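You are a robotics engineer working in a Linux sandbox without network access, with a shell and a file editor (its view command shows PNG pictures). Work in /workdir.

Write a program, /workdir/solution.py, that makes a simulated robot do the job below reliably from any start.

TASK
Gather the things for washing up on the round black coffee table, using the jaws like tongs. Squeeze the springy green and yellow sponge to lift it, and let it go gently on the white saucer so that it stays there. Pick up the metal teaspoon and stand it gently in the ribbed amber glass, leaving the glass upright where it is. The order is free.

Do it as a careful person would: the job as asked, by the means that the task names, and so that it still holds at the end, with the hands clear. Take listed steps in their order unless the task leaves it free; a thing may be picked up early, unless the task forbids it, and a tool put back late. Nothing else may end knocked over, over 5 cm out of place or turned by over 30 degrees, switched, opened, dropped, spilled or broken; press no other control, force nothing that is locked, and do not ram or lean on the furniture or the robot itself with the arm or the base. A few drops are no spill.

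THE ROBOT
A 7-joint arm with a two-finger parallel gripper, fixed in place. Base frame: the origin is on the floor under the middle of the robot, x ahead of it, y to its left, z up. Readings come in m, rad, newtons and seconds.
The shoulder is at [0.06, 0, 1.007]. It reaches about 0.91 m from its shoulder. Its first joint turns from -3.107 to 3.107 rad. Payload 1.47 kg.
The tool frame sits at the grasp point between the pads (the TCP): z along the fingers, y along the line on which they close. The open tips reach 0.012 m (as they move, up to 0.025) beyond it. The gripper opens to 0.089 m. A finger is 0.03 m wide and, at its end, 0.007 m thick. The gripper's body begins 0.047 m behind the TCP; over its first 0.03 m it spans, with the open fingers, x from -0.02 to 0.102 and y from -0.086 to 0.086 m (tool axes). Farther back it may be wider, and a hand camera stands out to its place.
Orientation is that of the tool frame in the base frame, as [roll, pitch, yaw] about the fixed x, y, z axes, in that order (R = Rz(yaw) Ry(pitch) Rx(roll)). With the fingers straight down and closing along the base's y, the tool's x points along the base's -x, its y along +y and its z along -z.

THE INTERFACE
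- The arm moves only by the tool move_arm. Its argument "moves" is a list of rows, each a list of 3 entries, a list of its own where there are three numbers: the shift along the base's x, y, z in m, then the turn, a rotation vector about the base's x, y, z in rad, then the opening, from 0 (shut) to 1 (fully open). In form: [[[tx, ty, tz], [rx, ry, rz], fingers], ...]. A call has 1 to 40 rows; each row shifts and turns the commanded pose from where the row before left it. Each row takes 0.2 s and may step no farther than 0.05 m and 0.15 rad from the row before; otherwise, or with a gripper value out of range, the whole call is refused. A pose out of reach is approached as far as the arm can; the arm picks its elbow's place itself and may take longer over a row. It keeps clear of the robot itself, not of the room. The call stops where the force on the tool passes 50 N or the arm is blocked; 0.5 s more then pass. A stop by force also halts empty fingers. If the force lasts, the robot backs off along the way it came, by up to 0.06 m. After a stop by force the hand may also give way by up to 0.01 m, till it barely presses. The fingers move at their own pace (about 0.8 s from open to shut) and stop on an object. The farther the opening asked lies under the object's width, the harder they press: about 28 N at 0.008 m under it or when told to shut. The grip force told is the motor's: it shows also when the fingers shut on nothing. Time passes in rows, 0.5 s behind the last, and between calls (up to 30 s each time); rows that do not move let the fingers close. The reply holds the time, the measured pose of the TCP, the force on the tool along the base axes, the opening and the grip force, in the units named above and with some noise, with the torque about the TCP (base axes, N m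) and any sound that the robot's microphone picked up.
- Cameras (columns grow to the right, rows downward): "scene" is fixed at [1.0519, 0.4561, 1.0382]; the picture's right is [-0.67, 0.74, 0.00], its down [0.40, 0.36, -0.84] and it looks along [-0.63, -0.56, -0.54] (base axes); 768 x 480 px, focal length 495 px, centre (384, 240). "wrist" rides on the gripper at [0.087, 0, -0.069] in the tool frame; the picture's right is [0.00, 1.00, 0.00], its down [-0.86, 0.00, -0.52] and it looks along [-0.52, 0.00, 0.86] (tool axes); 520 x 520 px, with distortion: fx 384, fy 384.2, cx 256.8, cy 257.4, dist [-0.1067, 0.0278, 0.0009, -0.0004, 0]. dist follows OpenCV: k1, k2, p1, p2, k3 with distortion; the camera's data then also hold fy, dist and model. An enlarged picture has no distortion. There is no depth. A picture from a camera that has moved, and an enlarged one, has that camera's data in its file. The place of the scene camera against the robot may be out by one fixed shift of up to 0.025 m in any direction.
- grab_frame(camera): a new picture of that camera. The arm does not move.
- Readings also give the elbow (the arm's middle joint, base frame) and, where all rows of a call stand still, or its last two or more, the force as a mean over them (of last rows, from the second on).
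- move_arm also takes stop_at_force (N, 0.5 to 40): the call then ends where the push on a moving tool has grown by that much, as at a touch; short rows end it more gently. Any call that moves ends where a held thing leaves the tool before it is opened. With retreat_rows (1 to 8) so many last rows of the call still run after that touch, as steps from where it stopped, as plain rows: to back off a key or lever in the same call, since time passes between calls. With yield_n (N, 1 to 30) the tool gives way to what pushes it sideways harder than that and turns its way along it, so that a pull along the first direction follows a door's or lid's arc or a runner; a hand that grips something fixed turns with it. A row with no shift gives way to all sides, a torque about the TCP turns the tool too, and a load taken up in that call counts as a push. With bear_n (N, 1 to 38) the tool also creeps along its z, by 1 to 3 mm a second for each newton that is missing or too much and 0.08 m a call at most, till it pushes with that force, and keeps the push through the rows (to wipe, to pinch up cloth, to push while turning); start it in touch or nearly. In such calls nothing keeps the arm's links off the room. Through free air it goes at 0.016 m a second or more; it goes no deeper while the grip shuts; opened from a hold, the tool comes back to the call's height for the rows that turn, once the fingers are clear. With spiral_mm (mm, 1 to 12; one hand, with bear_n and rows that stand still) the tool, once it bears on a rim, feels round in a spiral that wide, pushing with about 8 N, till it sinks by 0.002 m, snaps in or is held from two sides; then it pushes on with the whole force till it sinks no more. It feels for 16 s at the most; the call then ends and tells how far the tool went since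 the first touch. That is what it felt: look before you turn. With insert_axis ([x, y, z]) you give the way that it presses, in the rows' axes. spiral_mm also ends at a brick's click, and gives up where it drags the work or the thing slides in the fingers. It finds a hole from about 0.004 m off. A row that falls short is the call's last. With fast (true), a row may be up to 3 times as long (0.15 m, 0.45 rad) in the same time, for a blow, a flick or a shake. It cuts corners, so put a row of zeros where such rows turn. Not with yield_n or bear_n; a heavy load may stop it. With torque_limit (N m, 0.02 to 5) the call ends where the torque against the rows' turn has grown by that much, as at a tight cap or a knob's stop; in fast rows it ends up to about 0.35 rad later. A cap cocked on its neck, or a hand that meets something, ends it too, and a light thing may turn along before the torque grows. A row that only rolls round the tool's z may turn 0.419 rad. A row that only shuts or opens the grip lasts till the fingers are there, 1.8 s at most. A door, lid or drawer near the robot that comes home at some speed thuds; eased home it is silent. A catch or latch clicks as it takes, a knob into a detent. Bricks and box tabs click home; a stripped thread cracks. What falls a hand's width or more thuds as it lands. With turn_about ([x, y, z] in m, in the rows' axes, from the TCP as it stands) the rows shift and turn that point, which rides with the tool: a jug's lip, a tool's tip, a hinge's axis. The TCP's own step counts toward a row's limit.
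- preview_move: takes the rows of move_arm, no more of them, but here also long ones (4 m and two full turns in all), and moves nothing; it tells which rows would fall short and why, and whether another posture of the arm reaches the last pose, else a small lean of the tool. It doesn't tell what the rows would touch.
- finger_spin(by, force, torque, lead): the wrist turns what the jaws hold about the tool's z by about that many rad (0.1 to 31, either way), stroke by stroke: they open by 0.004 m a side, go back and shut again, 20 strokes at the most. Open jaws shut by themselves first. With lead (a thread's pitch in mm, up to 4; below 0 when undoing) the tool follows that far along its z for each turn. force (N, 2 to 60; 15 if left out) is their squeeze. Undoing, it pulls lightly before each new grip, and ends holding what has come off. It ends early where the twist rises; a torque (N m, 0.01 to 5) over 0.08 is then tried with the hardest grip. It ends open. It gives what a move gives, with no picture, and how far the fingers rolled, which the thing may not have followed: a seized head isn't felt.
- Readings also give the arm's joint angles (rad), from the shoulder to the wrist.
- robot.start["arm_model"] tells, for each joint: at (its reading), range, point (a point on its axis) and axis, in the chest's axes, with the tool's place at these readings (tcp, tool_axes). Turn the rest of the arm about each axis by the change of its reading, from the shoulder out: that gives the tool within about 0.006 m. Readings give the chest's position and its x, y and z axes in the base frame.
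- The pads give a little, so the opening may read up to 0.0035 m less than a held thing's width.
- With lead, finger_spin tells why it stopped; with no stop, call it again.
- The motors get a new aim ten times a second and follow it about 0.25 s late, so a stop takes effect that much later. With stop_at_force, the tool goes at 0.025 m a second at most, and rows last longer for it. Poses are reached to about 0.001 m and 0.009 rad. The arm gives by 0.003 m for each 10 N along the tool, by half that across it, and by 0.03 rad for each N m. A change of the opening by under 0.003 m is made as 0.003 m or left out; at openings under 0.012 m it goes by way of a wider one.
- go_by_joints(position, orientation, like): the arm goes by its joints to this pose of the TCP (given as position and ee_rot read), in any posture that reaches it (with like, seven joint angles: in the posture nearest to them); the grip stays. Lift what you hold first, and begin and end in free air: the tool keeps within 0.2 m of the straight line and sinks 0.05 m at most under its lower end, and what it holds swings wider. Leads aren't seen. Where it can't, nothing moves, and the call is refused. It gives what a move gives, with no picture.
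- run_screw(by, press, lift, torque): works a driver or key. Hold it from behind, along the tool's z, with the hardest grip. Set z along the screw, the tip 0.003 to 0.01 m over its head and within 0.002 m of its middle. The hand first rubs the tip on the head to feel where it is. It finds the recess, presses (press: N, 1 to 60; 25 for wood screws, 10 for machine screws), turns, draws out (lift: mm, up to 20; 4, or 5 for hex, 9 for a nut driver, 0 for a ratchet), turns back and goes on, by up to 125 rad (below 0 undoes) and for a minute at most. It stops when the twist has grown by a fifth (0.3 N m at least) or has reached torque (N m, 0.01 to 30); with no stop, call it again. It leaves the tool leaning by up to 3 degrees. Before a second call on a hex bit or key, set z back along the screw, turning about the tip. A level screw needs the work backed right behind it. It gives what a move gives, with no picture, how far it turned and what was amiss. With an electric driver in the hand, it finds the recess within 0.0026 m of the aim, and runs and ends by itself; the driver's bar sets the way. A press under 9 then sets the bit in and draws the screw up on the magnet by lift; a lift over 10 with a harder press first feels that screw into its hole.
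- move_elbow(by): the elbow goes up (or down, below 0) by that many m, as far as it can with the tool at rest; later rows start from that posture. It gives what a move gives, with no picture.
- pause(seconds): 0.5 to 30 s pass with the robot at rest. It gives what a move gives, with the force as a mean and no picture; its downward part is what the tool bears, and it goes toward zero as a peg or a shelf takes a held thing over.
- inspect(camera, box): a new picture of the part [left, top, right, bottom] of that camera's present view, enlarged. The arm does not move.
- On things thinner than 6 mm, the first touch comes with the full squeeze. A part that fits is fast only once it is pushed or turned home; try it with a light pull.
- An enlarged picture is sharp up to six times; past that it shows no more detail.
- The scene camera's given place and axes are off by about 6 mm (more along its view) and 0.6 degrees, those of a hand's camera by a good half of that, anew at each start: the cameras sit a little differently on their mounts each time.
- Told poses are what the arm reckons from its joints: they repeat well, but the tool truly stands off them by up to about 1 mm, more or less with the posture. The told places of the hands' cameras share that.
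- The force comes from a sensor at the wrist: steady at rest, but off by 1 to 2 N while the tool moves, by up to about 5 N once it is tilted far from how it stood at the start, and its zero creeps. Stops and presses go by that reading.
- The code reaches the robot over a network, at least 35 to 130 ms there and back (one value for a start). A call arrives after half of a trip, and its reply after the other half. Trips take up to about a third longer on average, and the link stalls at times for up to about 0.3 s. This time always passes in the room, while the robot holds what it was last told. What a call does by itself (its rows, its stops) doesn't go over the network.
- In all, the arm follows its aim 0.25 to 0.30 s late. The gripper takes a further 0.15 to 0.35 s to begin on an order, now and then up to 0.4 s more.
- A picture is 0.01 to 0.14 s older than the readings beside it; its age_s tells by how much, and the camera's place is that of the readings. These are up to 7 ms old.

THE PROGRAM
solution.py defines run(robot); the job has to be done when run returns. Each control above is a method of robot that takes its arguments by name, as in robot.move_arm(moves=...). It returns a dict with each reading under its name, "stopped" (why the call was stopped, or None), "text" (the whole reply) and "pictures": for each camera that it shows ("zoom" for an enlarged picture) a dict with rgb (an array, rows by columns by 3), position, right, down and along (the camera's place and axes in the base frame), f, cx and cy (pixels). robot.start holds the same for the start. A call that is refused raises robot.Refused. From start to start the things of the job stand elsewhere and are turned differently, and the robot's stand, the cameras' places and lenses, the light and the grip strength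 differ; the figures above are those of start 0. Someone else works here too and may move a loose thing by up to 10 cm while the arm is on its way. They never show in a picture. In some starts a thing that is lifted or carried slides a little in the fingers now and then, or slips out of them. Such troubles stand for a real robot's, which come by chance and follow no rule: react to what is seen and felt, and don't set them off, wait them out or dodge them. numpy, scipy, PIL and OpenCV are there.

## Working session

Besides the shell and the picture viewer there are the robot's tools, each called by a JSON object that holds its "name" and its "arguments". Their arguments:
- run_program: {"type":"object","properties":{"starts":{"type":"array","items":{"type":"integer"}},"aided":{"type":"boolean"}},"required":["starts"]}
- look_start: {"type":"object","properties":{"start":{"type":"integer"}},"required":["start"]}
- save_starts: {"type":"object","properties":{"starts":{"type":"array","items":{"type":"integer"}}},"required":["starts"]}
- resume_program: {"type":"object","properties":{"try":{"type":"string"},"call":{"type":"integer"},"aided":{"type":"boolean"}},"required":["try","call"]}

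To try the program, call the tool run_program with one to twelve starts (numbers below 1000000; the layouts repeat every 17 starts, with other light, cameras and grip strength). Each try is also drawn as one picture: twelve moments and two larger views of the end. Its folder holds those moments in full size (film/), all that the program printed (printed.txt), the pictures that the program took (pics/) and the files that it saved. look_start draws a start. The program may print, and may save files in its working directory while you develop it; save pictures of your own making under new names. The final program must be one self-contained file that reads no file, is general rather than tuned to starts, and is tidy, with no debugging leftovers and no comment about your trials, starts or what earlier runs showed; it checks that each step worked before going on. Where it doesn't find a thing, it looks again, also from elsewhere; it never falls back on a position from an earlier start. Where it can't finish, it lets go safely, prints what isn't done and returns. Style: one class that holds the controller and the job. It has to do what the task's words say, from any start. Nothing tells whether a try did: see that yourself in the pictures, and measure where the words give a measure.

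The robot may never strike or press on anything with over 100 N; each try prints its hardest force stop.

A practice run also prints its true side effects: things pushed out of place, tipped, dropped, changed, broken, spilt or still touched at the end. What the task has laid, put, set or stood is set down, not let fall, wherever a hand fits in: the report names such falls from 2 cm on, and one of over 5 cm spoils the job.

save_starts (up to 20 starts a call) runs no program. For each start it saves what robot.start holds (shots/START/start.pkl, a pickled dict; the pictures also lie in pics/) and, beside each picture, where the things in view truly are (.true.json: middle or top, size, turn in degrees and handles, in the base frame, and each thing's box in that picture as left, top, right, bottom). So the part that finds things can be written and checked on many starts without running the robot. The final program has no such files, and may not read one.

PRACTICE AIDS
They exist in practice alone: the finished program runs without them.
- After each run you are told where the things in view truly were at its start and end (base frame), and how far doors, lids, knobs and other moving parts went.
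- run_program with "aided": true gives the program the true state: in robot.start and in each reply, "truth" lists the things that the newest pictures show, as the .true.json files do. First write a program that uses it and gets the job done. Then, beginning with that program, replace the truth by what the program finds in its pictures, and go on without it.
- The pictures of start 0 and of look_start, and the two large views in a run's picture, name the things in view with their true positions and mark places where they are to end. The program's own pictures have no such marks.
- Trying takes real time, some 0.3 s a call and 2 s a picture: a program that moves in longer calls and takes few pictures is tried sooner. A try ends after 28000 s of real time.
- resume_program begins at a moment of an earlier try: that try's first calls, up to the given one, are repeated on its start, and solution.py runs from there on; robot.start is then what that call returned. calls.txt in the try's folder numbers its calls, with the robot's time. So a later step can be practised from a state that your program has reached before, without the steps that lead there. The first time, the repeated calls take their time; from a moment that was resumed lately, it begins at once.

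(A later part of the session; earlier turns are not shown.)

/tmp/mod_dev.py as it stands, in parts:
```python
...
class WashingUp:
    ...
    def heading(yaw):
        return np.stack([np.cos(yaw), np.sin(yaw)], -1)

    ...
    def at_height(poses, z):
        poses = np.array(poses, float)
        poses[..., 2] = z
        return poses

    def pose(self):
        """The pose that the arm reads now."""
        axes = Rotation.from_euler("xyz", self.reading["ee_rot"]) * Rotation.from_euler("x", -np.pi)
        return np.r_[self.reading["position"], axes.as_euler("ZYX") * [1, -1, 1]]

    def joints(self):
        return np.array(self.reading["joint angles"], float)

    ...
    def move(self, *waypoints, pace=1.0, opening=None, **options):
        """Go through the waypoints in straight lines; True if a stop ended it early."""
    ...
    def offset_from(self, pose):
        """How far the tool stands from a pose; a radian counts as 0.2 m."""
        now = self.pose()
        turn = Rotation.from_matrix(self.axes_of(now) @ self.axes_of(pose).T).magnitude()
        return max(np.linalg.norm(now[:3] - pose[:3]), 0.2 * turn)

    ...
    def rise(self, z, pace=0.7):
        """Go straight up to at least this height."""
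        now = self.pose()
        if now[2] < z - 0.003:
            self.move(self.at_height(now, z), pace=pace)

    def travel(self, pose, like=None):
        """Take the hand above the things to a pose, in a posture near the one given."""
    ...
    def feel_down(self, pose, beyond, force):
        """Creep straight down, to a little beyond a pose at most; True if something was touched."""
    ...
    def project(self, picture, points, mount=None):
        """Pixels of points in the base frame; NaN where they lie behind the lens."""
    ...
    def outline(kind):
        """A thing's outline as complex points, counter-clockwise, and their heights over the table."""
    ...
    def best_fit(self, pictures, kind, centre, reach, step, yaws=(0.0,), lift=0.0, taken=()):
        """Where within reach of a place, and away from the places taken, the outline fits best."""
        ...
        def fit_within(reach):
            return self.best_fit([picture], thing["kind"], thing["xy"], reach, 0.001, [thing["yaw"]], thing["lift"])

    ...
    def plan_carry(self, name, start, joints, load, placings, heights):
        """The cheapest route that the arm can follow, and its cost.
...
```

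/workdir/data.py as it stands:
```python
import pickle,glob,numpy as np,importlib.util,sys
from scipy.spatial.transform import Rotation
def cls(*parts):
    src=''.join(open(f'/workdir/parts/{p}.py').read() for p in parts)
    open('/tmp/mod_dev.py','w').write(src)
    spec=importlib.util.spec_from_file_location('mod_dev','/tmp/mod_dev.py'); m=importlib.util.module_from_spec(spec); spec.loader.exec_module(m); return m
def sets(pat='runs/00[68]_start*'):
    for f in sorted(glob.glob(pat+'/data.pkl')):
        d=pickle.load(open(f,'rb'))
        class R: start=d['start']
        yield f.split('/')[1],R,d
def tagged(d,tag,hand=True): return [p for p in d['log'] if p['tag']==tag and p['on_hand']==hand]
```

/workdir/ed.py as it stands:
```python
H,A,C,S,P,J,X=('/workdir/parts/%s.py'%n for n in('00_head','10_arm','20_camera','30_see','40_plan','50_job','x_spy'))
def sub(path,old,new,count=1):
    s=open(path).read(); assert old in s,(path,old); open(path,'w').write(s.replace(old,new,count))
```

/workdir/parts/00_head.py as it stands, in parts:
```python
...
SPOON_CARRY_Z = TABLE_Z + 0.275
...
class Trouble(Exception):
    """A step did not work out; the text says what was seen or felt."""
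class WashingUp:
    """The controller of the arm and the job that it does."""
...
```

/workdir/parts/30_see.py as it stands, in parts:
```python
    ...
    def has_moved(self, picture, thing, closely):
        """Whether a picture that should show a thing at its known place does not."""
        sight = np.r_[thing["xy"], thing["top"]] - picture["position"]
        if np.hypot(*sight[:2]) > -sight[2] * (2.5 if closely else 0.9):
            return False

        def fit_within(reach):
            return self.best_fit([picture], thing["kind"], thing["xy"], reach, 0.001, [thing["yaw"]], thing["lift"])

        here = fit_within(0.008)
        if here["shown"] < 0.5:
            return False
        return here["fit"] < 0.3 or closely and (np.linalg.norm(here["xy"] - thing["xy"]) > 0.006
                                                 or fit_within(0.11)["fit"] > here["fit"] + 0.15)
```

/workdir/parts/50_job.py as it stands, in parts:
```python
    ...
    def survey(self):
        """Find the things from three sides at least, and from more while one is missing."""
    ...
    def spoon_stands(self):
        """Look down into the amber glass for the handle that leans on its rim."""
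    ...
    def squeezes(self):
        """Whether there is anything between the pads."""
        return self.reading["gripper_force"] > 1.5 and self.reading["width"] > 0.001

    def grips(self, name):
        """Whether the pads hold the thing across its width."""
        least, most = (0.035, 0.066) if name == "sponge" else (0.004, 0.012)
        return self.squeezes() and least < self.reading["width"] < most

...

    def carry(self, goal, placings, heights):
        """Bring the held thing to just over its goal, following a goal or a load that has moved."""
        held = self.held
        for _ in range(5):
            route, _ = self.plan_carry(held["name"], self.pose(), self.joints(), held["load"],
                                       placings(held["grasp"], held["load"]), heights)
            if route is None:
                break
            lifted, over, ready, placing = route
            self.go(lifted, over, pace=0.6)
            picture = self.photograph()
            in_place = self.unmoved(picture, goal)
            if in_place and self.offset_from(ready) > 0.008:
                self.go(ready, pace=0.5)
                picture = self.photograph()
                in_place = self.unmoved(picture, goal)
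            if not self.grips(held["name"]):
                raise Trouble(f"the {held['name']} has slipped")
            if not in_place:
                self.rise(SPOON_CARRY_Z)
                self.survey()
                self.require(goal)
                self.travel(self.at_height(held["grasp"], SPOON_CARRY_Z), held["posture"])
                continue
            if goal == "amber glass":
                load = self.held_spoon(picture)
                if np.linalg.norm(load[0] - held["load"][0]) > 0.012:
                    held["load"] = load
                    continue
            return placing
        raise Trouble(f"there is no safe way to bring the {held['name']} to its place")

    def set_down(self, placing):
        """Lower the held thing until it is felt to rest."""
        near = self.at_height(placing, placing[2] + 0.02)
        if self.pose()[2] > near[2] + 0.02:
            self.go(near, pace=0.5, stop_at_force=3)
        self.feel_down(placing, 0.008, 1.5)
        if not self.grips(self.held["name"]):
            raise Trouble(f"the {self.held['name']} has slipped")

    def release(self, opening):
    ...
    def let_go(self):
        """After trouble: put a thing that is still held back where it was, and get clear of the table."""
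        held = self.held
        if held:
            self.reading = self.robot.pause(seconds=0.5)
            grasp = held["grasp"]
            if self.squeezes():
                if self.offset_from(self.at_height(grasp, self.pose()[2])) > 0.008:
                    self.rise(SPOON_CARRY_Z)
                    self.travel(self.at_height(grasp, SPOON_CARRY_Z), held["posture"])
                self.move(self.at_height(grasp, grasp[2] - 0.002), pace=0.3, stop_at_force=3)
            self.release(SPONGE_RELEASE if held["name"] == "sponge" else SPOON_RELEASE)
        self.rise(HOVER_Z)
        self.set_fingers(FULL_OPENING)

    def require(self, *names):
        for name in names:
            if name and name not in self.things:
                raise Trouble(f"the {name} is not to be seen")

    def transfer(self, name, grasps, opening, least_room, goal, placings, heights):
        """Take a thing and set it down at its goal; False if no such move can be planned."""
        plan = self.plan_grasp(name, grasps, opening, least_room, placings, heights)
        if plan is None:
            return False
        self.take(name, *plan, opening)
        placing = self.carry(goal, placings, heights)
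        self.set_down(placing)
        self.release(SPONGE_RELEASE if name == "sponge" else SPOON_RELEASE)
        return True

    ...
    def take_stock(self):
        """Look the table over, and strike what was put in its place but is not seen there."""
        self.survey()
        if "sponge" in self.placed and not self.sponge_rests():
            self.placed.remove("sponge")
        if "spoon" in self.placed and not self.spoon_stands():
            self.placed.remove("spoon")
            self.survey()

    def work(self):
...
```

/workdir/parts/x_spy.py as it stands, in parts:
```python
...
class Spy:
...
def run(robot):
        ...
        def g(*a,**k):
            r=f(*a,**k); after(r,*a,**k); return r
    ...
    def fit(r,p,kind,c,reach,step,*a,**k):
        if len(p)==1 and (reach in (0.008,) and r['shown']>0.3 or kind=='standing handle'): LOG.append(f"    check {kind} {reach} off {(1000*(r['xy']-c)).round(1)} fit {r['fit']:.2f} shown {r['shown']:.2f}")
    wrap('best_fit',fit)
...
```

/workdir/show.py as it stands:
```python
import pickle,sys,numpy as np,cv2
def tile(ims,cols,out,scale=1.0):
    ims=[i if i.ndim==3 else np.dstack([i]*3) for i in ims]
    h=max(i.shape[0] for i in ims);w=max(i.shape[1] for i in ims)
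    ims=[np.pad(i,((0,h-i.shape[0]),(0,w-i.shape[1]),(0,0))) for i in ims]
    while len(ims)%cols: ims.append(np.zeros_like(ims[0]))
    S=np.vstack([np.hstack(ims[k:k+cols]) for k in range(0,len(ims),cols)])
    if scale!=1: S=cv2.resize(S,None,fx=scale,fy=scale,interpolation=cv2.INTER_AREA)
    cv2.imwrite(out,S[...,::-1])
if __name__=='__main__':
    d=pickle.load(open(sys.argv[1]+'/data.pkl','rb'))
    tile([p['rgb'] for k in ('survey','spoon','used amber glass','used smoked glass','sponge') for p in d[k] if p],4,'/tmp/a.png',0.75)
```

```bash
cd /workdir && grep -n -B6 -A3 "held thing left" runs/011_start115/log.txt | cut -c1-200; echo ...; sed -n '/TAMPER amber/,$p' runs/011_start115/log.txt | cut -c1-170 | head -70; echo; grep -n -i "refus" runs/011_start115/calls.txt | cut -c1-400
```

```text
190-    check spoon 0.008 off [-0.2 -1.7] fit 0.80 shown 1.00
191-  156 move_arm t 285.1 p [0.4543, 0.4266, 0.4569] F [0.3, -0.2, -0.1] w 0.0237 gf 0.0 
192-  157 pause t 286.2 p [0.454, 0.4269, 0.4569] F [0.1, -0.2, 0.0] w 0.0237 gf 0.0 
193-  158 move_arm t 288.2 p [0.4549, 0.4267, 0.4531] F [0.5, -0.1, 0.2] w 0.0237 gf 0.0 stopped in row 7: the force on the tool changed by as much as was aske
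194-  159 move_arm t 289.0 p [0.4549, 0.4268, 0.4531] F [0.4, 0.0, -0.1] w 0.0237 gf 0.1 
195-  160 move_arm t 290.8 p [0.4546, 0.4269, 0.4533] F [0.6, -0.1, -0.2] w 0.0081 gf 21.7 
196:  161 move_arm t 292.0 p [0.4538, 0.4266, 0.4789] F [0.5, 0.0, 0.1] w 0.0 gf 17.8 stopped in row 3: the held thing left the tool; the commanded pose is 
197-  162 pause t 293.1 p [0.4538, 0.4267, 0.4787] F [0.4, 0.1, 0.1] w 0.0 gf 18.1 
198-  163 move_arm t 295.7 p [0.4538, 0.4267, 0.4787] F [0.5, 0.0, -0.2] w 0.0159 gf 0.0 
199-  164 move_arm t 297.0 p [0.4535, 0.4269, 0.5187] F [0.2, -0.2, 0.0] w 0.0159 gf 0.1 
...
TAMPER amber glass carry [-0.0094  0.0549]
  190 move_arm t 351.0 p [0.4754, 0.2334, 0.7006] F [0.4, 0.1, -0.2] w 0.0081 gf 22.1 
  191 pause t 352.0 p [0.4754, 0.2334, 0.7006] F [0.6, 0.0, -0.2] w 0.0081 gf 21.2 
picture 41
    check clear glass 0.008 off [0.1 0.2] fit 0.92 shown 0.42
    check paper cup 0.008 off [-1.3 -2.6] fit 0.75 shown 0.62
    check ribbed glass 0.008 off [-1.7 -4.9] fit 0.10 shown 0.92
  193 move_arm t 356.3 p [0.3841, 0.3293, 0.8453] F [0.7, -0.2, -0.6] w 0.0081 gf 22.0 
  194 pause t 357.4 p [0.3842, 0.3293, 0.8456] F [0.5, -0.1, -0.5] w 0.0081 gf 22.0 
picture 42
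  196 move_arm t 361.9 p [0.4749, 0.4098, 0.846] F [0.6, -0.1, -0.5] w 0.0081 gf 22.1 
  197 pause t 363.1 p [0.4752, 0.4095, 0.8456] F [0.5, -0.1, -0.5] w 0.0081 gf 22.1 
picture 43
  199 move_arm t 367.6 p [0.4983, 0.2897, 0.8456] F [0.3, -0.1, -0.4] w 0.0081 gf 21.8 
  200 pause t 368.7 p [0.4982, 0.2897, 0.8454] F [0.5, -0.2, -0.4] w 0.0081 gf 21.6 
picture 44
found in 3: saucer [0.3233 0.4422] 0 0.96; sponge [0.3243 0.4427] 96 0.84; clear glass [0.3169 0.2862] 0 0.70; paper cup [0.5874 0.3332] 0 0.62; amber glass [0.4849 0.177
  202 pause t 370.3 p [0.4983, 0.2897, 0.8454] F [0.4, -0.2, -0.6] w 0.0081 gf 21.8 
  203 go_by_joints t 375.6 p [0.4562, 0.4249, 0.7248] F [0.3, -0.1, -0.5] w 0.0078 gf 22.2 
  204 move_arm t 376.5 p [0.4552, 0.4246, 0.7001] F [0.2, -0.1, -0.6] w 0.0078 gf 22.3 
  205 move_arm t 387.4 p [0.4558, 0.4243, 0.4539] F [0.4, -0.3, 0.7] w 0.0078 gf 21.5 stopped in row 24: the force on the tool changed by as much as was ask
  206 move_arm t 388.9 p [0.4557, 0.4242, 0.4539] F [0.5, -0.3, 0.0] w 0.0159 gf 0.0 
  207 move_arm t 390.3 p [0.4552, 0.425, 0.494] F [0.1, -0.1, -0.3] w 0.0159 gf 0.1 
  208 move_arm t 391.9 p [0.4551, 0.425, 0.615] F [0.1, -0.1, -0.5] w 0.0159 gf 0.1 
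  209 move_arm t 393.9 p [0.4556, 0.4249, 0.6147] F [0.2, -0.3, -0.2] w 0.0888 gf 0.1 
  210 move_arm t 398.9 p [0.3826, 0.3293, 0.8458] F [0.2, -0.3, -0.3] w 0.0888 gf 0.1 
  211 pause t 399.9 p [0.3829, 0.3295, 0.8458] F [0.3, -0.1, -0.3] w 0.0888 gf 0.2 
picture 45
  213 move_arm t 404.6 p [0.4748, 0.4093, 0.8461] F [0.4, -0.1, -0.5] w 0.0888 gf 0.1 
  214 pause t 405.6 p [0.475, 0.4093, 0.8462] F [0.4, 0.0, -0.4] w 0.0888 gf 0.0 
picture 46
  216 move_arm t 410.1 p [0.4978, 0.2895, 0.846] F [0.2, 0.0, -0.2] w 0.0888 gf 0.0 
  217 pause t 411.2 p [0.4978, 0.2896, 0.8459] F [0.3, -0.1, -0.2] w 0.0888 gf 0.0 
picture 47
found in 3: saucer [0.3233 0.4423] 0 0.95; spoon [0.4553 0.46  ] 93 0.72; sponge [0.3245 0.4427] 96 0.83; clear glass [0.3168 0.2862] 0 0.73; paper cup [0.5874 0.3327] 0 
plan spoon standing_placings (array([0.457 , 0.421 , 0.4532]), array([93., 45.,  0.]))
  219 move_arm t 414.9 p [0.4978, 0.2901, 0.846] F [0.2, -0.4, -0.4] w 0.0241 gf 0.1 
  220 go_by_joints t 419.8 p [0.4572, 0.4211, 0.7249] F [0.0, -0.1, -0.3] w 0.0241 gf 0.1 
  221 move_arm t 421.2 p [0.4567, 0.422, 0.6149] F [0.1, -0.3, -0.3] w 0.0241 gf 0.1 
  222 pause t 422.3 p [0.4564, 0.4216, 0.6147] F [0.1, -0.2, -0.3] w 0.0241 gf 0.1 
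picture 48
    check saucer 0.008 off [ 0.4 -1.6] fit 0.77 shown 0.53
    check spoon 0.008 off [ 0.4 -2. ] fit 0.77 shown 1.00
    check sponge 0.008 off [ 1.  -1.4] fit 0.74 shown 1.00
    check ribbed glass 0.008 off [-0.9 -2.7] fit 0.69 shown 0.48
  224 move_arm t 428.1 p [0.4574, 0.4198, 0.4883] F [0.5, -0.4, -0.4] w 0.0241 gf 0.1 
  225 pause t 429.1 p [0.4573, 0.4198, 0.4884] F [0.4, -0.3, -0.3] w 0.0241 gf 0.1 
picture 49
    check saucer 0.008 off [-0.1 -2.1] fit 0.97 shown 0.36
    check spoon 0.008 off [-0.  -1.1] fit 0.74 shown 1.00
  227 move_arm t 431.1 p [0.4573, 0.4221, 0.4573] F [0.2, -0.1, -0.4] w 0.0241 gf 0.0 
  228 pause t 432.1 p [0.4575, 0.422, 0.4576] F [0.2, -0.1, -0.3] w 0.0241 gf 0.1 
  229 move_arm t 434.5 p [0.4568, 0.4213, 0.4533] F [0.6, -0.3, 0.6] w 0.0241 gf 0.2 stopped in row 9: the force on the tool changed by as much as was aske
  230 move_arm t 435.3 p [0.4568, 0.4213, 0.4534] F [0.7, -0.3, -0.4] w 0.0241 gf 0.1 
  231 move_arm t 437.1 p [0.4568, 0.4213, 0.4533] F [0.5, -0.7, -0.4] w 0.0081 gf 22.4 
  232 move_arm t 438.3 p [0.4563, 0.4209, 0.4782] F [0.4, -0.1, -1.0] w 0.0081 gf 21.6 
  233 move_arm t 443.7 p [0.4854, 0.1791, 0.7005] F [0.7, -0.3, -0.5] w 0.0081 gf 22.0 
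  234 pause t 444.8 p [0.4858, 0.1787, 0.7009] F [0.2, -0.4, -0.5] w 0.0081 gf 21.6 
picture 50
    check ribbed glass 0.008 off [-0.4  1. ] fit 0.70 shown 0.94
  236 move_arm t 447.4 p [0.4854, 0.1788, 0.7003] F [0.6, -0.3, -0.5] w 0.0078 gf 22.1 
  237 pause t 448.5 p [0.4852, 0.1788, 0.7001] F [0.6, -0.4, -0.6] w 0.0078 gf 22.4 
picture 51
    check ribbed glass 0.008 off [-0.2  4.9] fit 0.77 shown 0.69
held tip shift [-2.7949  0.721  -2.7994]
placing [0.4854 0.1785 0.5474] [ 90. -30.  -0.]
  239 move_arm t 455.2 p [0.4852, 0.1787, 0.5666] F [0.5, -0.5, -0.5] w 0.0078 gf 22.1 
  240 pause t 456.2 p [0.4852, 0.1788, 0.5669] F [0.2, -0.4, -0.2] w 0.0078 gf 21.4 
  241 move_arm t 463.4 p [0.4854, 0.1794, 0.5421] F [0.3, 0.0, 0.2] w 0.0078 gf 21.8 stopped in row 33: the force on the tool changed by as much as was ask
touch dz -0.0053
```

```bash
cd /workdir && sed -n '/TAMPER amber/,$p' runs/011_start117/log.txt | cut -c1-170 | head -60; cat > v_rel.py <<'E'
import pickle,sys,glob,numpy as np,cv2
from data import *
from show import tile
m=cls('00_head','10_arm','20_camera','30_see','40_plan','50_job')
ims=[]
for n,R,d in sets('runs/011*'):
    w=m.WashingUp(R)
    p=[p for p in d['log'] if p['held'] and p['held']['name']=='spoon'][-1]
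    w.mount=p['mount']; g=p['things']['amber glass']
    r=w.best_fit([p],'ribbed glass',g['xy'],0.008,0.001); print(n,r,g['xy'],p['pose'].round(2))
    im=p['rgb'].copy(); o,h=w.outline('ribbed glass')
    for q in w.project(p,np.c_[g['xy'][0]+o.real,g['xy'][1]+o.imag,0.425+h]): cv2.circle(im,tuple(np.int32(q)),1,(0,255,0),-1)
    im[p['free']==0]//=2
    ims.append(im)
tile(ims,3,'/tmp/a.png',0.9)
E
python3 v_rel.py
```

```text
TAMPER amber glass carry [-0.002  -0.0313]
  195 move_arm t 367.7 p [0.4715, -0.1019, 0.6995] F [0.4, -0.7, 0.0] w 0.0081 gf 23.6 
  196 pause t 368.9 p [0.4717, -0.102, 0.6995] F [1.0, -0.7, 0.2] w 0.0081 gf 23.8 
picture 41
    check clear glass 0.008 off [ 1.5 -0.2] fit 0.63 shown 0.64
    check ribbed glass 0.008 off [3. 6.] fit 0.01 shown 0.94
  198 move_arm t 373.9 p [0.4673, 0.103, 0.8466] F [0.6, -1.2, 0.2] w 0.0081 gf 24.2 
  199 pause t 375.0 p [0.4671, 0.1027, 0.8464] F [0.7, -1.2, 0.2] w 0.0081 gf 24.0 
picture 42
  201 move_arm t 379.7 p [0.5867, 0.1237, 0.846] F [0.5, -0.5, 0.4] w 0.0081 gf 24.2 
  202 pause t 380.8 p [0.5865, 0.1236, 0.8461] F [0.7, -0.5, 0.5] w 0.0081 gf 23.8 
picture 43
  204 move_arm t 385.4 p [0.5444, 0.0088, 0.846] F [1.3, -0.7, -0.2] w 0.0081 gf 23.5 
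  205 pause t 386.6 p [0.5445, 0.009, 0.8461] F [1.5, -0.7, -0.1] w 0.0081 gf 24.0 
picture 44
found in 3: saucer [0.4048 0.1781] 0 0.84; sponge [0.4065 0.1785] 72 0.81; clear glass [0.397  0.0237] 0 0.72; paper cup [0.6678 0.068 ] 0 0.62; amber glass [ 0.4718 -0.0
  207 go_by_joints t 393.2 p [0.6442, -0.0899, 0.7251] F [-0.2, -0.5, 1.7] w 0.0029 gf 20.3 
  208 move_arm t 394.0 p [0.6442, -0.0889, 0.7] F [-0.6, -0.1, 1.1] w 0.0029 gf 20.6 
  209 move_arm t 397.6 p [0.4736, -0.0706, 0.6997] F [1.1, -0.7, 0.6] w 0.0029 gf 21.1 
  210 pause t 398.7 p [0.4739, -0.0702, 0.6996] F [0.8, -0.9, 0.1] w 0.0029 gf 20.4 
picture 45
    check clear glass 0.008 off [ 1.4 -0.2] fit 0.79 shown 1.00
    check ribbed glass 0.008 off [0.6 0. ] fit 0.77 shown 0.94
  212 move_arm t 401.5 p [0.4722, -0.0705, 0.7004] F [1.6, -1.4, -0.4] w 0.0029 gf 20.5 
  213 pause t 402.6 p [0.4723, -0.0702, 0.7005] F [1.3, -1.6, -0.5] w 0.0029 gf 20.7 
picture 46
    check ribbed glass 0.008 off [3.7 2.7] fit 0.81 shown 0.62
  215 pause t 403.9 p [0.4723, -0.0702, 0.7004] F [1.4, -1.6, -0.4] w 0.0029 gf 20.6 
  216 move_arm t 404.8 p [0.4722, -0.0698, 0.7245] F [1.3, -1.5, -0.6] w 0.0029 gf 20.6 
  217 go_by_joints t 407.6 p [0.6445, -0.0896, 0.7252] F [-0.6, -0.5, 1.2] w 0.0029 gf 20.5 
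  218 move_arm t 408.5 p [0.6445, -0.0894, 0.6997] F [-0.2, 0.1, 1.7] w 0.0029 gf 20.6 
  219 move_arm t 419.3 p [0.6441, -0.0891, 0.4549] F [-0.5, -0.4, 2.3] w 0.0029 gf 20.7 stopped in row 23: the force on the tool changed by as much as was ask
  220 move_arm t 421.8 p [0.6442, -0.0891, 0.4549] F [-0.6, -0.2, 1.6] w 0.0161 gf 0.1 
  221 move_arm t 423.3 p [0.6442, -0.0894, 0.4948] F [-0.3, -0.4, 1.8] w 0.0161 gf 0.0 
  222 move_arm t 424.9 p [0.6435, -0.0898, 0.6148] F [-0.4, -0.4, 1.6] w 0.0161 gf 0.1 
  223 move_arm t 427.2 p [0.644, -0.0895, 0.615] F [-0.5, -0.2, 1.5] w 0.0889 gf 0.1 
  224 move_arm t 432.7 p [0.4674, 0.1033, 0.845] F [0.5, -1.5, 0.2] w 0.0884 gf 0.1 
  225 pause t 433.8 p [0.4678, 0.1034, 0.8451] F [0.6, -1.4, 0.1] w 0.0884 gf 0.1 
picture 47
  227 move_arm t 438.4 p [0.5873, 0.1234, 0.846] F [0.6, -0.7, 0.5] w 0.0884 gf 0.1 
  228 pause t 439.6 p [0.5874, 0.1232, 0.846] F [0.6, -0.8, 0.6] w 0.0884 gf 0.0 
picture 48
  230 move_arm t 444.2 p [0.5441, 0.0097, 0.8463] F [1.1, -0.9, -0.1] w 0.0889 gf 0.0 
  231 pause t 445.3 p [0.5439, 0.0096, 0.8463] F [1.2, -0.9, 0.2] w 0.0884 gf 0.1 
picture 49
found in 3: saucer [0.4051 0.1779] 0 0.91; spoon [ 0.6803 -0.0734] 19 0.68; sponge [0.4068 0.1783] 72 0.86; clear glass [0.3972 0.0237] 0 0.66; paper cup [0.668  0.0674] 
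plan spoon standing_placings None
plan spoon shifting_placings (array([ 0.6633, -0.0792,  0.4499]), array([19., -0.,  0.]))
  233 move_arm t 450.4 p [0.5439, 0.0096, 0.8463] F [1.3, -0.9, 0.0] w 0.0244 gf 0.0 
  234 move_arm t 454.5 p [0.6638, -0.0791, 0.6148] F [1.1, -1.0, 0.8] w 0.0244 gf 0.0 
  235 pause t 455.6 p [0.6637, -0.0794, 0.6153] F [0.9, -1.0, 0.2] w 0.0244 gf 0.1 
picture 50
    check spoon 0.008 off [ 0.3 -0.3] fit 0.69 shown 1.00
    check paper cup 0.008 off [-0.7 -0.4] fit 0.84 shown 0.33
  237 move_arm t 461.7 p [0.6635, -0.0792, 0.4849] F [1.0, -1.3, 0.1] w 0.0244 gf 0.0 
  238 pause t 462.8 p [0.6628, -0.079, 0.4844] F [0.7, -1.1, 0.3] w 0.0244 gf 0.0 
picture 51
    check spoon 0.008 off [3.8 0.7] fit 0.68 shown 1.00
  240 move_arm t 464.9 p [0.6637, -0.0793, 0.454] F [1.0, -1.2, 0.5] w 0.0244 gf 0.1 
  241 pause t 466.0 p [0.6633, -0.0796, 0.4537] F [0.8, -1.1, 0.5] w 0.0244 gf 0.1 
011_start113 {'kind': 'ribbed glass', 'xy': array([0.58797948, 0.00388369]), 'yaw': 0.0, 'lift': 0.0, 'fit': 0.5151236057281494, 'shown': 0.578125} [0.58707599 0.00509001] [ 0.59  0.    0.55 -1.05 -0.53 -0.  ]
011_start114 {'kind': 'ribbed glass', 'xy': array([0.50434728, 0.47226165]), 'yaw': 0.0, 'lift': 0.0, 'fit': 0.627771258354187, 'shown': 0.609375} [0.50526593 0.47168897] [ 0.51  0.47  0.54  2.44 -0.37 -0.  ]
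011_start115 {'kind': 'ribbed glass', 'xy': array([0.48438811, 0.17851893]), 'yaw': 0.0, 'lift': 0.0, 'fit': 0.5287371277809143, 'shown': 0.578125} [0.48532094 0.17808176] [ 0.49  0.18  0.54  1.57 -0.53  0.  ]
011_start116 {'kind': 'ribbed glass', 'xy': array([0.5983187 , 0.06283496]), 'yaw': 0.0, 'lift': 0.0, 'fit': 0.5547134280204773, 'shown': 0.59375} [0.59616347 0.05945844] [ 0.6   0.06  0.55 -0.88 -0.52 -0.  ]
011_start117 {'kind': 'ribbed glass', 'xy': array([ 0.47221361, -0.0708961 ]), 'yaw': 0.0, 'lift': 0.0, 'fit': 0.6025193929672241, 'shown': 0.59375} [ 0.47152885 -0.07090181] [ 0.47 -0.07  0.55 -1.22 -0.52 -0.  ]
011_start118 {'kind': 'ribbed glass', 'xy': array([0.50239234, 0.01947069]), 'yaw': 0.0, 'lift': 0.0, 'fit': 0.4475628137588501, 'shown': 0.578125} [0.50158546 0.02050864] [ 0.5   0.02  0.54 -1.22 -0.53 -0.  ]
```

View /tmp/a.png

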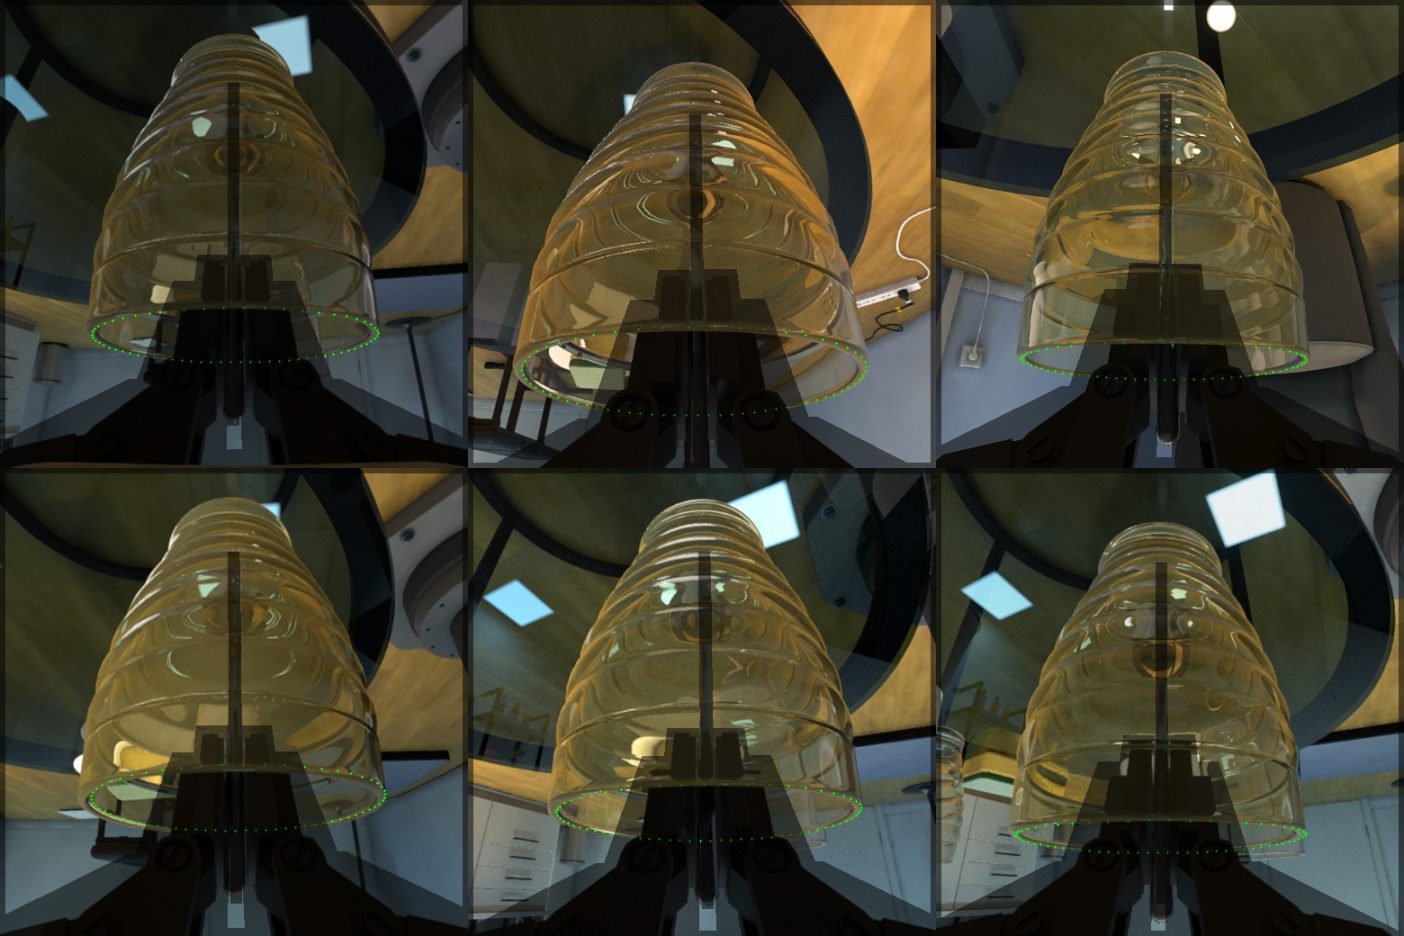

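```bash
cd /workdir && cat > grasps.py <<'E'
import re,glob,sys,pickle,numpy as np
np.set_printoptions(suppress=True,precision=1,linewidth=200)
for f in sorted(sum((glob.glob(p) for p in sys.argv[1:]),[])):
    L=open(f+'/log.txt').read().split('\n'); d=pickle.load(open(f+'/data.pkl','rb'))
    plan=None; prev=0; pic=None; out=None
    for l in L:
        if l.startswith('plan spoon') and 'None' not in l: plan=(l.split()[2][:8],[float(x) for x in re.findall(r'-?\d+\.\d*',l)])
        if l.startswith('plan sponge'): plan=None
        if l.startswith('picture'): pic=int(l.split()[1])
        m=re.match(r'\s+(\d+) (\w+) t (\S+) p \[(.*?)\] F \[(.*?)\] w (\S+) gf (\S+)',l)
        if not m or not plan: continue
        w,gf=float(m[6]),float(m[7]); z=float(m[4].split(',')[2])
        if gf>5 and prev<5:
            p=d['log'][pic]; t=p['truth'].get('teaspoon'); s=''
            xy=np.array([float(x) for x in m[4].split(',')][:2])
            if t:
                yaw=p['things']['spoon']['yaw']; e=xy-t['centre'][:2]
                s=f"along {1000*(e@[np.cos(yaw),np.sin(yaw)])+70:.0f} side {1000*(e@[-np.sin(yaw),np.cos(yaw)]):.1f} zc {t['centre'][2]}"
            out=f"{f[5:]} call {m[1]} {plan[0]} ang {plan[1][3:]} dz {1000*(z-plan[1][2]):.1f} {s} gf {gf} w:"; last=None
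        if out and gf>5:
            if last is None or abs(w-last)>0.0004: out+=f" {1000*w:.1f}@{z:.3f}"; last=w
        if out and gf<5: print(out); out=None
        prev=gf
E
python3 grasps.py 'runs/009*' 'runs/010*' 'runs/011*'
```

```text
009_start11 call 68 shifting ang [43.0, -20.0, 0.0] dz 0.5 along 70 side -0.7 zc 0.432 gf 27.3 w: 6.5@0.454 0.0@0.480
009_start11 call 95 shifting ang [42.0, -20.0, -0.0] dz 0.5 along 81 side -0.1 zc 0.432 gf 26.8 w: 5.9@0.454
009_start11 call 130 standing ang [300.0, 45.0, 0.0] dz 0.7 along 31 side -0.3 zc 0.432 gf 28.2 w: 8.1@0.454 7.6@0.567
009_start14 call 68 shifting ang [-132.0, -0.0, 0.0] dz 0.5 along 51 side 0.1 zc 0.432 gf 25.1 w: 8.0@0.450 0.0@0.613
009_start14 call 97 shifting ang [-134.0, -10.0, 0.0] dz 1.5 along 55 side 0.3 zc 0.432 gf 25.4 w: 6.8@0.454 2.8@0.478
009_start14 call 127 shifting ang [60.0, 10.0, 0.0] dz 1.2 along 68 side 0.9 zc 0.432 gf 25.1 w: 6.8@0.453
009_start14 call 162 standing ang [315.0, 40.0, 0.0] dz 0.3 along 34 side -0.1 zc 0.432 gf 24.9 w: 8.0@0.454 7.6@0.566
010_start101 call 78 shifting ang [136.0, -0.0, 0.0] dz 0.3 along 63 side 0.1 zc 0.432 gf 27.7 w: 7.3@0.450
010_start101 call 111 standing ang [90.0, 45.0, 0.0] dz 0.6 along 31 side -0.7 zc 0.432 gf 28.0 w: 8.1@0.454 0.0@0.587
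010_start101 call 141 standing ang [95.0, 40.0, 0.0] dz 0.4 along 34 side -0.5 zc 0.432 gf 27.5 w: 8.1@0.454 7.6@0.700
010_start102 call 79 shifting ang [136.0, -0.0, 0.0] dz 0.3 along 72 side -0.1 zc 0.432 gf 27.5 w: 6.3@0.450
010_start102 call 113 standing ang [286.0, 45.0, 0.0] dz 0.7 along 33 side -0.1 zc 0.432 gf 27.8 w: 8.1@0.454
010_start103 call 76 shifting ang [-144.0, 40.0, 0.0] dz 0.2 along 89 side -1.3 zc 0.432 gf 27.4 w: 6.4@0.454
010_start103 call 114 standing ang [120.0, 45.0, 0.0] dz 0.5 along 31 side -0.7 zc 0.432 gf 27.7 w: 8.0@0.454
010_start104 call 75 shifting ang [58.0, 10.0, 0.0] dz -0.7 along 68 side -1.2 zc 0.432 gf 27.6 w: 6.4@0.451
010_start104 call 109 standing ang [90.0, 45.0, 0.0] dz 0.9 along 26 side -0.5 zc 0.432 gf 28.0 w: 8.5@0.454
010_start105 call 76 shifting ang [-44.0, -0.0, 0.0] dz 0.5 along 65 side 0.2 zc 0.432 gf 27.4 w: 7.1@0.450
010_start105 call 113 standing ang [106.0, 45.0, 0.0] dz 0.1 along 31 side -0.9 zc 0.432 gf 27.8 w: 8.0@0.453
010_start106 call 80 standing ang [132.0, 40.0, 0.0] dz 0.3 along 35 side 1.5 zc 0.432 gf 28.0 w: 8.0@0.454
010_start107 call 77 standing ang [130.0, 45.0, 0.0] dz 0.4 along 31 side -1.4 zc 0.432 gf 27.3 w: 8.2@0.454
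010_start108 call 66 shifting ang [136.0, -0.0, 0.0] dz 0.4 along 74 side -1.5 zc 0.432 gf 23.7 w: 6.2@0.450 0.0@0.476
010_start108 call 126 shifting ang [140.0, -10.0, 0.0] dz 0.6 along 76 side -1.7 zc 0.432 gf 24.6 w: 6.6@0.453 3.1@0.478
010_start108 call 156 shifting ang [129.0, -0.0, 0.0] dz 0.6 along 76 side -2.2 zc 0.432 gf 24.2 w: 6.2@0.451 0.0@0.475
010_start108 call 185 shifting ang [129.0, -10.0, 0.0] dz 0.4 along 78 side -2.8 zc 0.432 gf 25.0 w: 6.6@0.453
010_start108 call 222 standing ang [286.0, 45.0, 0.0] dz 0.3 along 30 side 1.0 zc 0.432 gf 24.7 w: 8.2@0.454 7.4@0.568
010_start109 call 77 standing ang [223.0, 50.0, 0.0] dz 0.4 along 31 side 0.7 zc 0.432 gf 27.8 w: 7.9@0.453
010_start110 call 79 shifting ang [136.0, -0.0, 0.0] dz 0.0 along 73 side -0.0 zc 0.432 gf 22.4 w: 6.4@0.450
010_start110 call 112 standing ang [90.0, 45.0, 0.0] dz 0.1 along 30 side 0.9 zc 0.432 gf 23.1 w: 8.0@0.453
010_start111 call 82 shifting ang [136.0, -0.0, 0.0] dz 0.6 along 75 side 0.0 zc 0.432 gf 26.6 w: 6.4@0.451
010_start111 call 115 standing ang [90.0, 45.0, 0.0] dz 0.5 along 32 side -0.1 zc 0.432 gf 27.6 w: 8.0@0.454 7.6@0.479
010_start112 call 82 shifting ang [-180.0, -0.0, 0.0] dz 1.5 along 76 side -0.4 zc 0.432 gf 25.9 w: 6.5@0.451
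010_start112 call 119 standing ang [300.0, 45.0, 0.0] dz 1.2 along 29 side -0.8 zc 0.432 gf 27.0 w: 8.1@0.454
011_start113 call 126 shifting ang [43.0, -20.0, 0.0] dz 0.4 along 83 side -0.6 zc 0.432 gf 26.8 w: 6.1@0.454
011_start113 call 161 standing ang [301.0, 45.0, 0.0] dz 0.2 along 31 side -0.4 zc 0.432 gf 28.1 w: 8.0@0.453
011_start114 call 124 shifting ang [-44.0, -0.0, 0.0] dz 0.6 along 66 side 0.8 zc 0.432 gf 27.4 w: 7.0@0.451
011_start114 call 161 standing ang [106.0, 45.0, 0.0] dz 0.9 along 30 side -1.5 zc 0.432 gf 27.7 w: 8.0@0.454
011_start115 call 127 shifting ang [136.0, -0.0, 0.0] dz 0.5 along 73 side -1.6 zc 0.432 gf 21.8 w: 6.3@0.450
011_start115 call 160 standing ang [90.0, 45.0, 0.0] dz 0.1 along 33 side -2.3 zc 0.432 gf 21.7 w: 8.1@0.453 0.0@0.479
011_start115 call 188 standing ang [92.0, 45.0, 0.0] dz 0.1 along 32 side -1.5 zc 0.432 gf 21.7 w: 8.1@0.453
011_start115 call 231 standing ang [93.0, 45.0, 0.0] dz 0.1 along 33 side -1.2 zc 0.432 gf 22.4 w: 8.1@0.453
011_start116 call 132 shifting ang [-130.0, -0.0, 0.0] dz -0.4 along 52 side -2.3 zc 0.432 gf 27.1 w: 8.0@0.450
011_start116 call 170 standing ang [314.0, 45.0, 0.0] dz -0.7 along 30 side -0.3 zc 0.432 gf 26.7 w: 8.0@0.453
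011_start117 call 129 shifting ang [29.0, -0.0, 0.0] dz 0.8 along 75 side -0.7 zc 0.432 gf 23.2 w: 6.5@0.451
011_start117 call 131 shifting ang [29.0, -0.0, 0.0] dz 26.3 along 75 side -0.4 zc 0.432 gf 18.9 w: 0.0@0.476
011_start117 call 158 shifting ang [28.0, -0.0, 0.0] dz 0.8 along 74 side -0.8 zc 0.432 gf 23.3 w: 6.5@0.451
011_start117 call 193 standing ang [42.0, 45.0, 0.0] dz 0.8 along 30 side -0.9 zc 0.432 gf 24.0 w: 8.1@0.454 2.9@0.725
011_start117 call 244 shifting ang [19.0, -0.0, 0.0] dz 1.2 along 52 side -2.3 zc 0.432 gf 23.7 w: 8.1@0.451
011_start117 call 278 standing ang [286.0, 45.0, 0.0] dz 0.6 along 32 side -0.0 zc 0.432 gf 24.0 w: 8.1@0.454
011_start118 call 96 shifting ang [134.0, -0.0, 0.0] dz 0.7 along 73 side 0.4 zc 0.432 gf 27.1 w: 6.4@0.451
011_start118 call 130 standing ang [286.0, 45.0, 0.0] dz 0.3 along 30 side -0.2 zc 0.432 gf 28.0 w: 8.0@0.454
```

```bash
cd /workdir && grep -E "^  1(28|29|30|31|32) " runs/011_start117/log.txt | cut -c1-200; echo;  grep -E "^  (6[5-8]|15[5-8]) " runs/010_start108/log.txt | cut -c1-200; echo; grep -E "^  (6[7-9]|70) " runs/009_start11/log.txt | cut -c1-200; echo; grep -E "^  (6[7-9]|7[0-2]) " runs/009_start14/log.txt | cut -c1-200; echo; grep -E "^  (11[0-5]) " runs/010_start101/log.txt | cut -c1-200; cat runs/011_start117/calls.txt | sed -n 128,133p | cut -c1-400
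```

```text
  128 move_arm t 239.0 p [0.6051, -0.0949, 0.4507] F [0.8, -0.4, 0.4] w 0.0239 gf 0.1 
  129 move_arm t 240.9 p [0.6051, -0.0949, 0.4507] F [1.0, -0.2, 0.4] w 0.0065 gf 23.2 
  130 move_arm t 242.1 p [0.6044, -0.0948, 0.4764] F [0.9, -0.4, 0.2] w 0.0 gf 1.8 
  131 pause t 243.3 p [0.6046, -0.0949, 0.4762] F [0.8, -0.3, 0.3] w 0.0 gf 18.9 
  132 move_arm t 245.3 p [0.6049, -0.095, 0.4765] F [1.0, -0.2, 0.1] w 0.0161 gf 0.0 

  65 move_arm t 112.2 p [0.4915, 0.1576, 0.4502] F [0.4, 0.7, 0.6] w 0.0242 gf 0.0 
  66 move_arm t 114.0 p [0.4915, 0.1576, 0.4503] F [0.0, 0.3, 0.7] w 0.0062 gf 23.7 
  67 move_arm t 115.4 p [0.4916, 0.1575, 0.4761] F [-0.2, 0.1, 0.1] w 0.0 gf 20.9 stopped in row 3: the held thing left the tool; the commanded pose is 
  68 pause t 116.5 p [0.4917, 0.1576, 0.4762] F [-0.1, 0.1, 0.1] w 0.0 gf 20.2 
  155 move_arm t 284.8 p [0.4973, 0.1598, 0.4503] F [0.3, 0.4, 0.1] w 0.0246 gf 0.0 
  156 move_arm t 286.4 p [0.4972, 0.1597, 0.4505] F [0.3, 0.4, 0.0] w 0.0062 gf 24.2 
  157 move_arm t 287.6 p [0.4961, 0.1596, 0.4755] F [0.2, 0.7, 0.4] w 0.0 gf 17.8 
  158 pause t 288.7 p [0.4966, 0.1596, 0.4755] F [0.1, 0.7, 0.5] w 0.0 gf 17.7 

  67 move_arm t 123.1 p [0.5477, 0.1196, 0.454] F [-0.6, -0.1, 1.0] w 0.0243 gf 0.0 
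  68 move_arm t 125.0 p [0.5477, 0.1197, 0.454] F [0.0, 0.3, 0.1] w 0.0065 gf 27.3 
  69 move_arm t 126.3 p [0.5473, 0.1196, 0.4796] F [0.0, 0.2, -0.1] w 0.0 gf 13.6 
  70 pause t 127.4 p [0.5478, 0.1197, 0.4797] F [-0.1, 0.3, 0.0] w 0.0 gf 21.2 

  67 move_arm t 117.4 p [0.6252, 0.2174, 0.4501] F [-0.2, -0.2, 0.6] w 0.0236 gf 0.0 
  68 move_arm t 119.2 p [0.6254, 0.2178, 0.4504] F [-0.2, 0.2, 0.3] w 0.008 gf 25.1 
  69 move_arm t 120.4 p [0.625, 0.2175, 0.4754] F [-0.4, -0.1, -0.3] w 0.008 gf 24.7 
  70 move_arm t 122.5 p [0.625, 0.2175, 0.6128] F [-0.4, -0.3, 0.0] w 0.0 gf 20.9 stopped in row 7: the held thing left the tool; the commanded pose is 
  71 pause t 123.5 p [0.6251, 0.2175, 0.6129] F [-0.2, 0.1, 0.3] w 0.0 gf 20.3 
  72 move_arm t 125.9 p [0.6252, 0.2176, 0.6129] F [-0.4, -0.2, 0.2] w 0.016 gf 0.1 

  110 move_arm t 209.9 p [0.521, 0.2596, 0.4538] F [0.1, -0.5, 0.4] w 0.024 gf 0.1 
  111 move_arm t 211.5 p [0.521, 0.2596, 0.4538] F [0.4, -0.4, 0.3] w 0.0081 gf 28.0 
  112 move_arm t 212.8 p [0.5206, 0.2595, 0.4792] F [0.2, -0.3, -0.2] w 0.0081 gf 27.6 
  113 move_arm t 214.6 p [0.5199, 0.2589, 0.5865] F [0.1, -0.2, 0.1] w 0.0 gf 22.7 stopped in row 6: the held thing left the tool; the commanded pose is 
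  114 pause t 215.7 p [0.52, 0.259, 0.5864] F [0.3, -0.3, 0.0] w 0.0 gf 22.7 
  115 move_arm t 218.5 p [0.52, 0.2589, 0.5864] F [0.2, -0.2, 0.1] w 0.0159 gf 0.1 
128 239.0 s move_arm
129 240.9 s move_arm
130 242.1 s move_arm
131 243.3 s pause
132 245.3 s move_arm
133 246.8 s move_arm
```

```bash
cd /workdir && cat > v_rel2.py <<'E'
import pickle,sys,glob,numpy as np,cv2
from data import *
m=cls('00_head','10_arm','20_camera','30_see','40_plan','50_job')
for n,R,d in sets('runs/011*'):
    w=m.WashingUp(R)
    p=[p for p in d['log'] if p['held'] and p['held']['name']=='spoon'][-1]
    w.mount=p['mount']; g=p['things']['amber glass']
    t=w.best_fit([p],'ribbed glass',g['xy'],0.008,0.001)['fit']
    f=[w.best_fit([dict(p,rgb=q['rgb'])],'ribbed glass',g['xy'],0.008,0.001)['fit'] for q in d['log'][1:] if q is not p]
    sh=[w.best_fit([p],'ribbed glass',g['xy']+s*w.heading(p['pose'][3]+a),0.008,0.001)['fit'] for s,a in ((0.07,1.57),(0.07,-1.57),(0.07,3.14),(0.02,0),(0.02,1.57))]
    print(n,round(t,2),np.percentile(f,[50,90,100]).round(2),np.round(sh,2))
E
python3 v_rel2.py; grep -h -A3 "check sponge" runs/011_start118/log.txt | grep check | head -20
```

```text
011_start113 0.52 [0.33 0.4  0.45] [0.02 0.03 0.1  0.19 0.21]
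011_start114 0.63 [0.32 0.37 0.49] [0.05 0.19 0.06 0.31 0.2 ]
011_start115 0.53 [0.36 0.46 0.52] [-0.01 -0.04  0.02  0.32  0.35]
011_start116 0.55 [0.33 0.39 0.48] [0.05 0.11 0.17 0.27 0.19]
011_start117 0.6 [0.34 0.43 0.5 ] [0.11 0.07 0.2  0.2  0.07]
011_start118 0.45 [0.34 0.41 0.56] [0.07 0.07 0.15 0.26 0.18]
    check sponge 0.008 off [-5.5 -5.4] fit 0.14 shown 1.00
    check sponge 0.008 off [-1.7  2.4] fit 0.68 shown 1.00
    check sponge 0.008 off [-5.1  4.2] fit 0.57 shown 1.00
```

```bash
cd /workdir && python3 - <<'E'
from ed import *
sub(S,'''        if np.hypot(*sight[:2]) > -sight[2] * (2.5 if closely else 0.9):
            return False
''','''        slant = np.hypot(*sight[:2]) / max(-sight[2], 0.001)
        if slant > (2.5 if closely else 0.9):
            return False
''')
sub(S,'''        here = fit_within(0.008)
''','''        here = fit_within(0.012)
''')
sub(S,'''        return here["fit"] < 0.3 or closely and (np.linalg.norm(here["xy"] - thing["xy"]) > 0.006
                                                 or fit_within(0.11)["fit"] > here["fit"] + 0.15)''','''        shifted = np.linalg.norm(here["xy"] - thing["xy"]) > 0.0045 + 0.0035 * min(slant, 1)
        return here["fit"] < 0.3 or closely and (shifted or fit_within(0.11)["fit"] > here["fit"] + 0.15)''')
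sub(J,'''        held = self.held
        for _ in range(5):
            route, _ = self.plan_carry(held["name"], self.pose(), self.joints(), held["load"],
                                       placings(held["grasp"], held["load"]), heights)
            if route is None:
                break
''','''        held = self.held
        for _ in range(6):
            route, _ = self.plan_carry(held["name"], self.pose(), self.joints(), held["load"],
                                       placings(held["grasp"], held["load"]), heights)
            if route is None:
                self.return_over_grasp()
                continue
''')
sub(J,'''                self.require(goal)
                self.travel(self.at_height(held["grasp"], SPOON_CARRY_Z), held["posture"])
''','''                self.require(goal)
''')
sub(J,'''    def carry(self, goal''','''    def return_over_grasp(self):
        """Bring the held thing back over the place where it was taken."""
        grasp = self.held["grasp"]
        if self.offset_from(self.at_height(grasp, self.pose()[2])) > 0.008:
            self.rise(SPOON_CARRY_Z)
            self.travel(self.at_height(grasp, SPOON_CARRY_Z), self.held["posture"])

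    def carry(self, goal''')
sub(J,'''            grasp = held["grasp"]
            if self.squeezes():
                if self.offset_from(self.at_height(grasp, self.pose()[2])) > 0.008:
                    self.rise(SPOON_CARRY_Z)
                    self.travel(self.at_height(grasp, SPOON_CARRY_Z), held["posture"])
                self.move(self.at_height(grasp, grasp[2] - 0.002), pace=0.3, stop_at_force=3)
''','''            if self.squeezes():
                self.return_over_grasp()
                self.move(self.at_height(held["grasp"], held["grasp"][2] - 0.002), pace=0.3, stop_at_force=3)
''')
sub(J,'''        """Lower the held thing until it is felt to rest."""''','''        """Lower the held thing to its place; True if it is felt to rest there."""''')
sub(J,'''        self.feel_down(placing, 0.008, 1.5)
        if not self.grips(self.held["name"]):
            raise Trouble(f"the {self.held['name']} has slipped")
''','''        touched = self.feel_down(placing, 0.008, 1.5)
        if not self.grips(self.held["name"]):
            raise Trouble(f"the {self.held['name']} has slipped")
        return touched
''')
sub(J,'''        placing = self.carry(goal, placings, heights)
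        self.set_down(placing)
''','''        if not self.set_down(self.carry(goal, placings, heights)):
            print(f"Nothing is felt under the {name}; looking at its place again.")
            self.set_down(self.carry(goal, placings, heights))
''')
sub(J,'''        if "spoon" in self.placed and not self.spoon_stands():
            self.placed.remove("spoon")
            self.survey()
''','''        if "spoon" not in self.things and self.spoon_stands():
            self.placed.add("spoon")
        elif "spoon" in self.placed:
            self.placed.remove("spoon")
            self.survey()
''')
sub(J,'"""Look the table over, and strike what was put in its place but is not seen there."""','"""Look the table over; a thing counts as placed only while it is seen in its place."""')
sub(X,"reach in (0.008,)","reach in (0.012,)")
E
sed -n '/def carry/,/def release/p' parts/50_job.py
```

```text
    def carry(self, goal, placings, heights):
        """Bring the held thing to just over its goal, following a goal or a load that has moved."""
        held = self.held
        for _ in range(6):
            route, _ = self.plan_carry(held["name"], self.pose(), self.joints(), held["load"],
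                                       placings(held["grasp"], held["load"]), heights)
            if route is None:
                self.return_over_grasp()
                continue
            lifted, over, ready, placing = route
            self.go(lifted, over, pace=0.6)
            picture = self.photograph()
            in_place = self.unmoved(picture, goal)
            if in_place and self.offset_from(ready) > 0.008:
                self.go(ready, pace=0.5)
                picture = self.photograph()
                in_place = self.unmoved(picture, goal)
            if not self.grips(held["name"]):
                raise Trouble(f"the {held['name']} has slipped")
            if not in_place:
                self.rise(SPOON_CARRY_Z)
                self.survey()
                self.require(goal)
                continue
            if goal == "amber glass":
                load = self.held_spoon(picture)
                if np.linalg.norm(load[0] - held["load"][0]) > 0.012:
                    held["load"] = load
                    continue
            return placing
        raise Trouble(f"there is no safe way to bring the {held['name']} to its place")

    def set_down(self, placing):
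        """Lower the held thing to its place; True if it is felt to rest there."""
        near = self.at_height(placing, placing[2] + 0.02)
        if self.pose()[2] > near[2] + 0.02:
            self.go(near, pace=0.5, stop_at_force=3)
        touched = self.feel_down(placing, 0.008, 1.5)
        if not self.grips(self.held["name"]):
            raise Trouble(f"the {self.held['name']} has slipped")
        return touched

    def release(self, opening):
```

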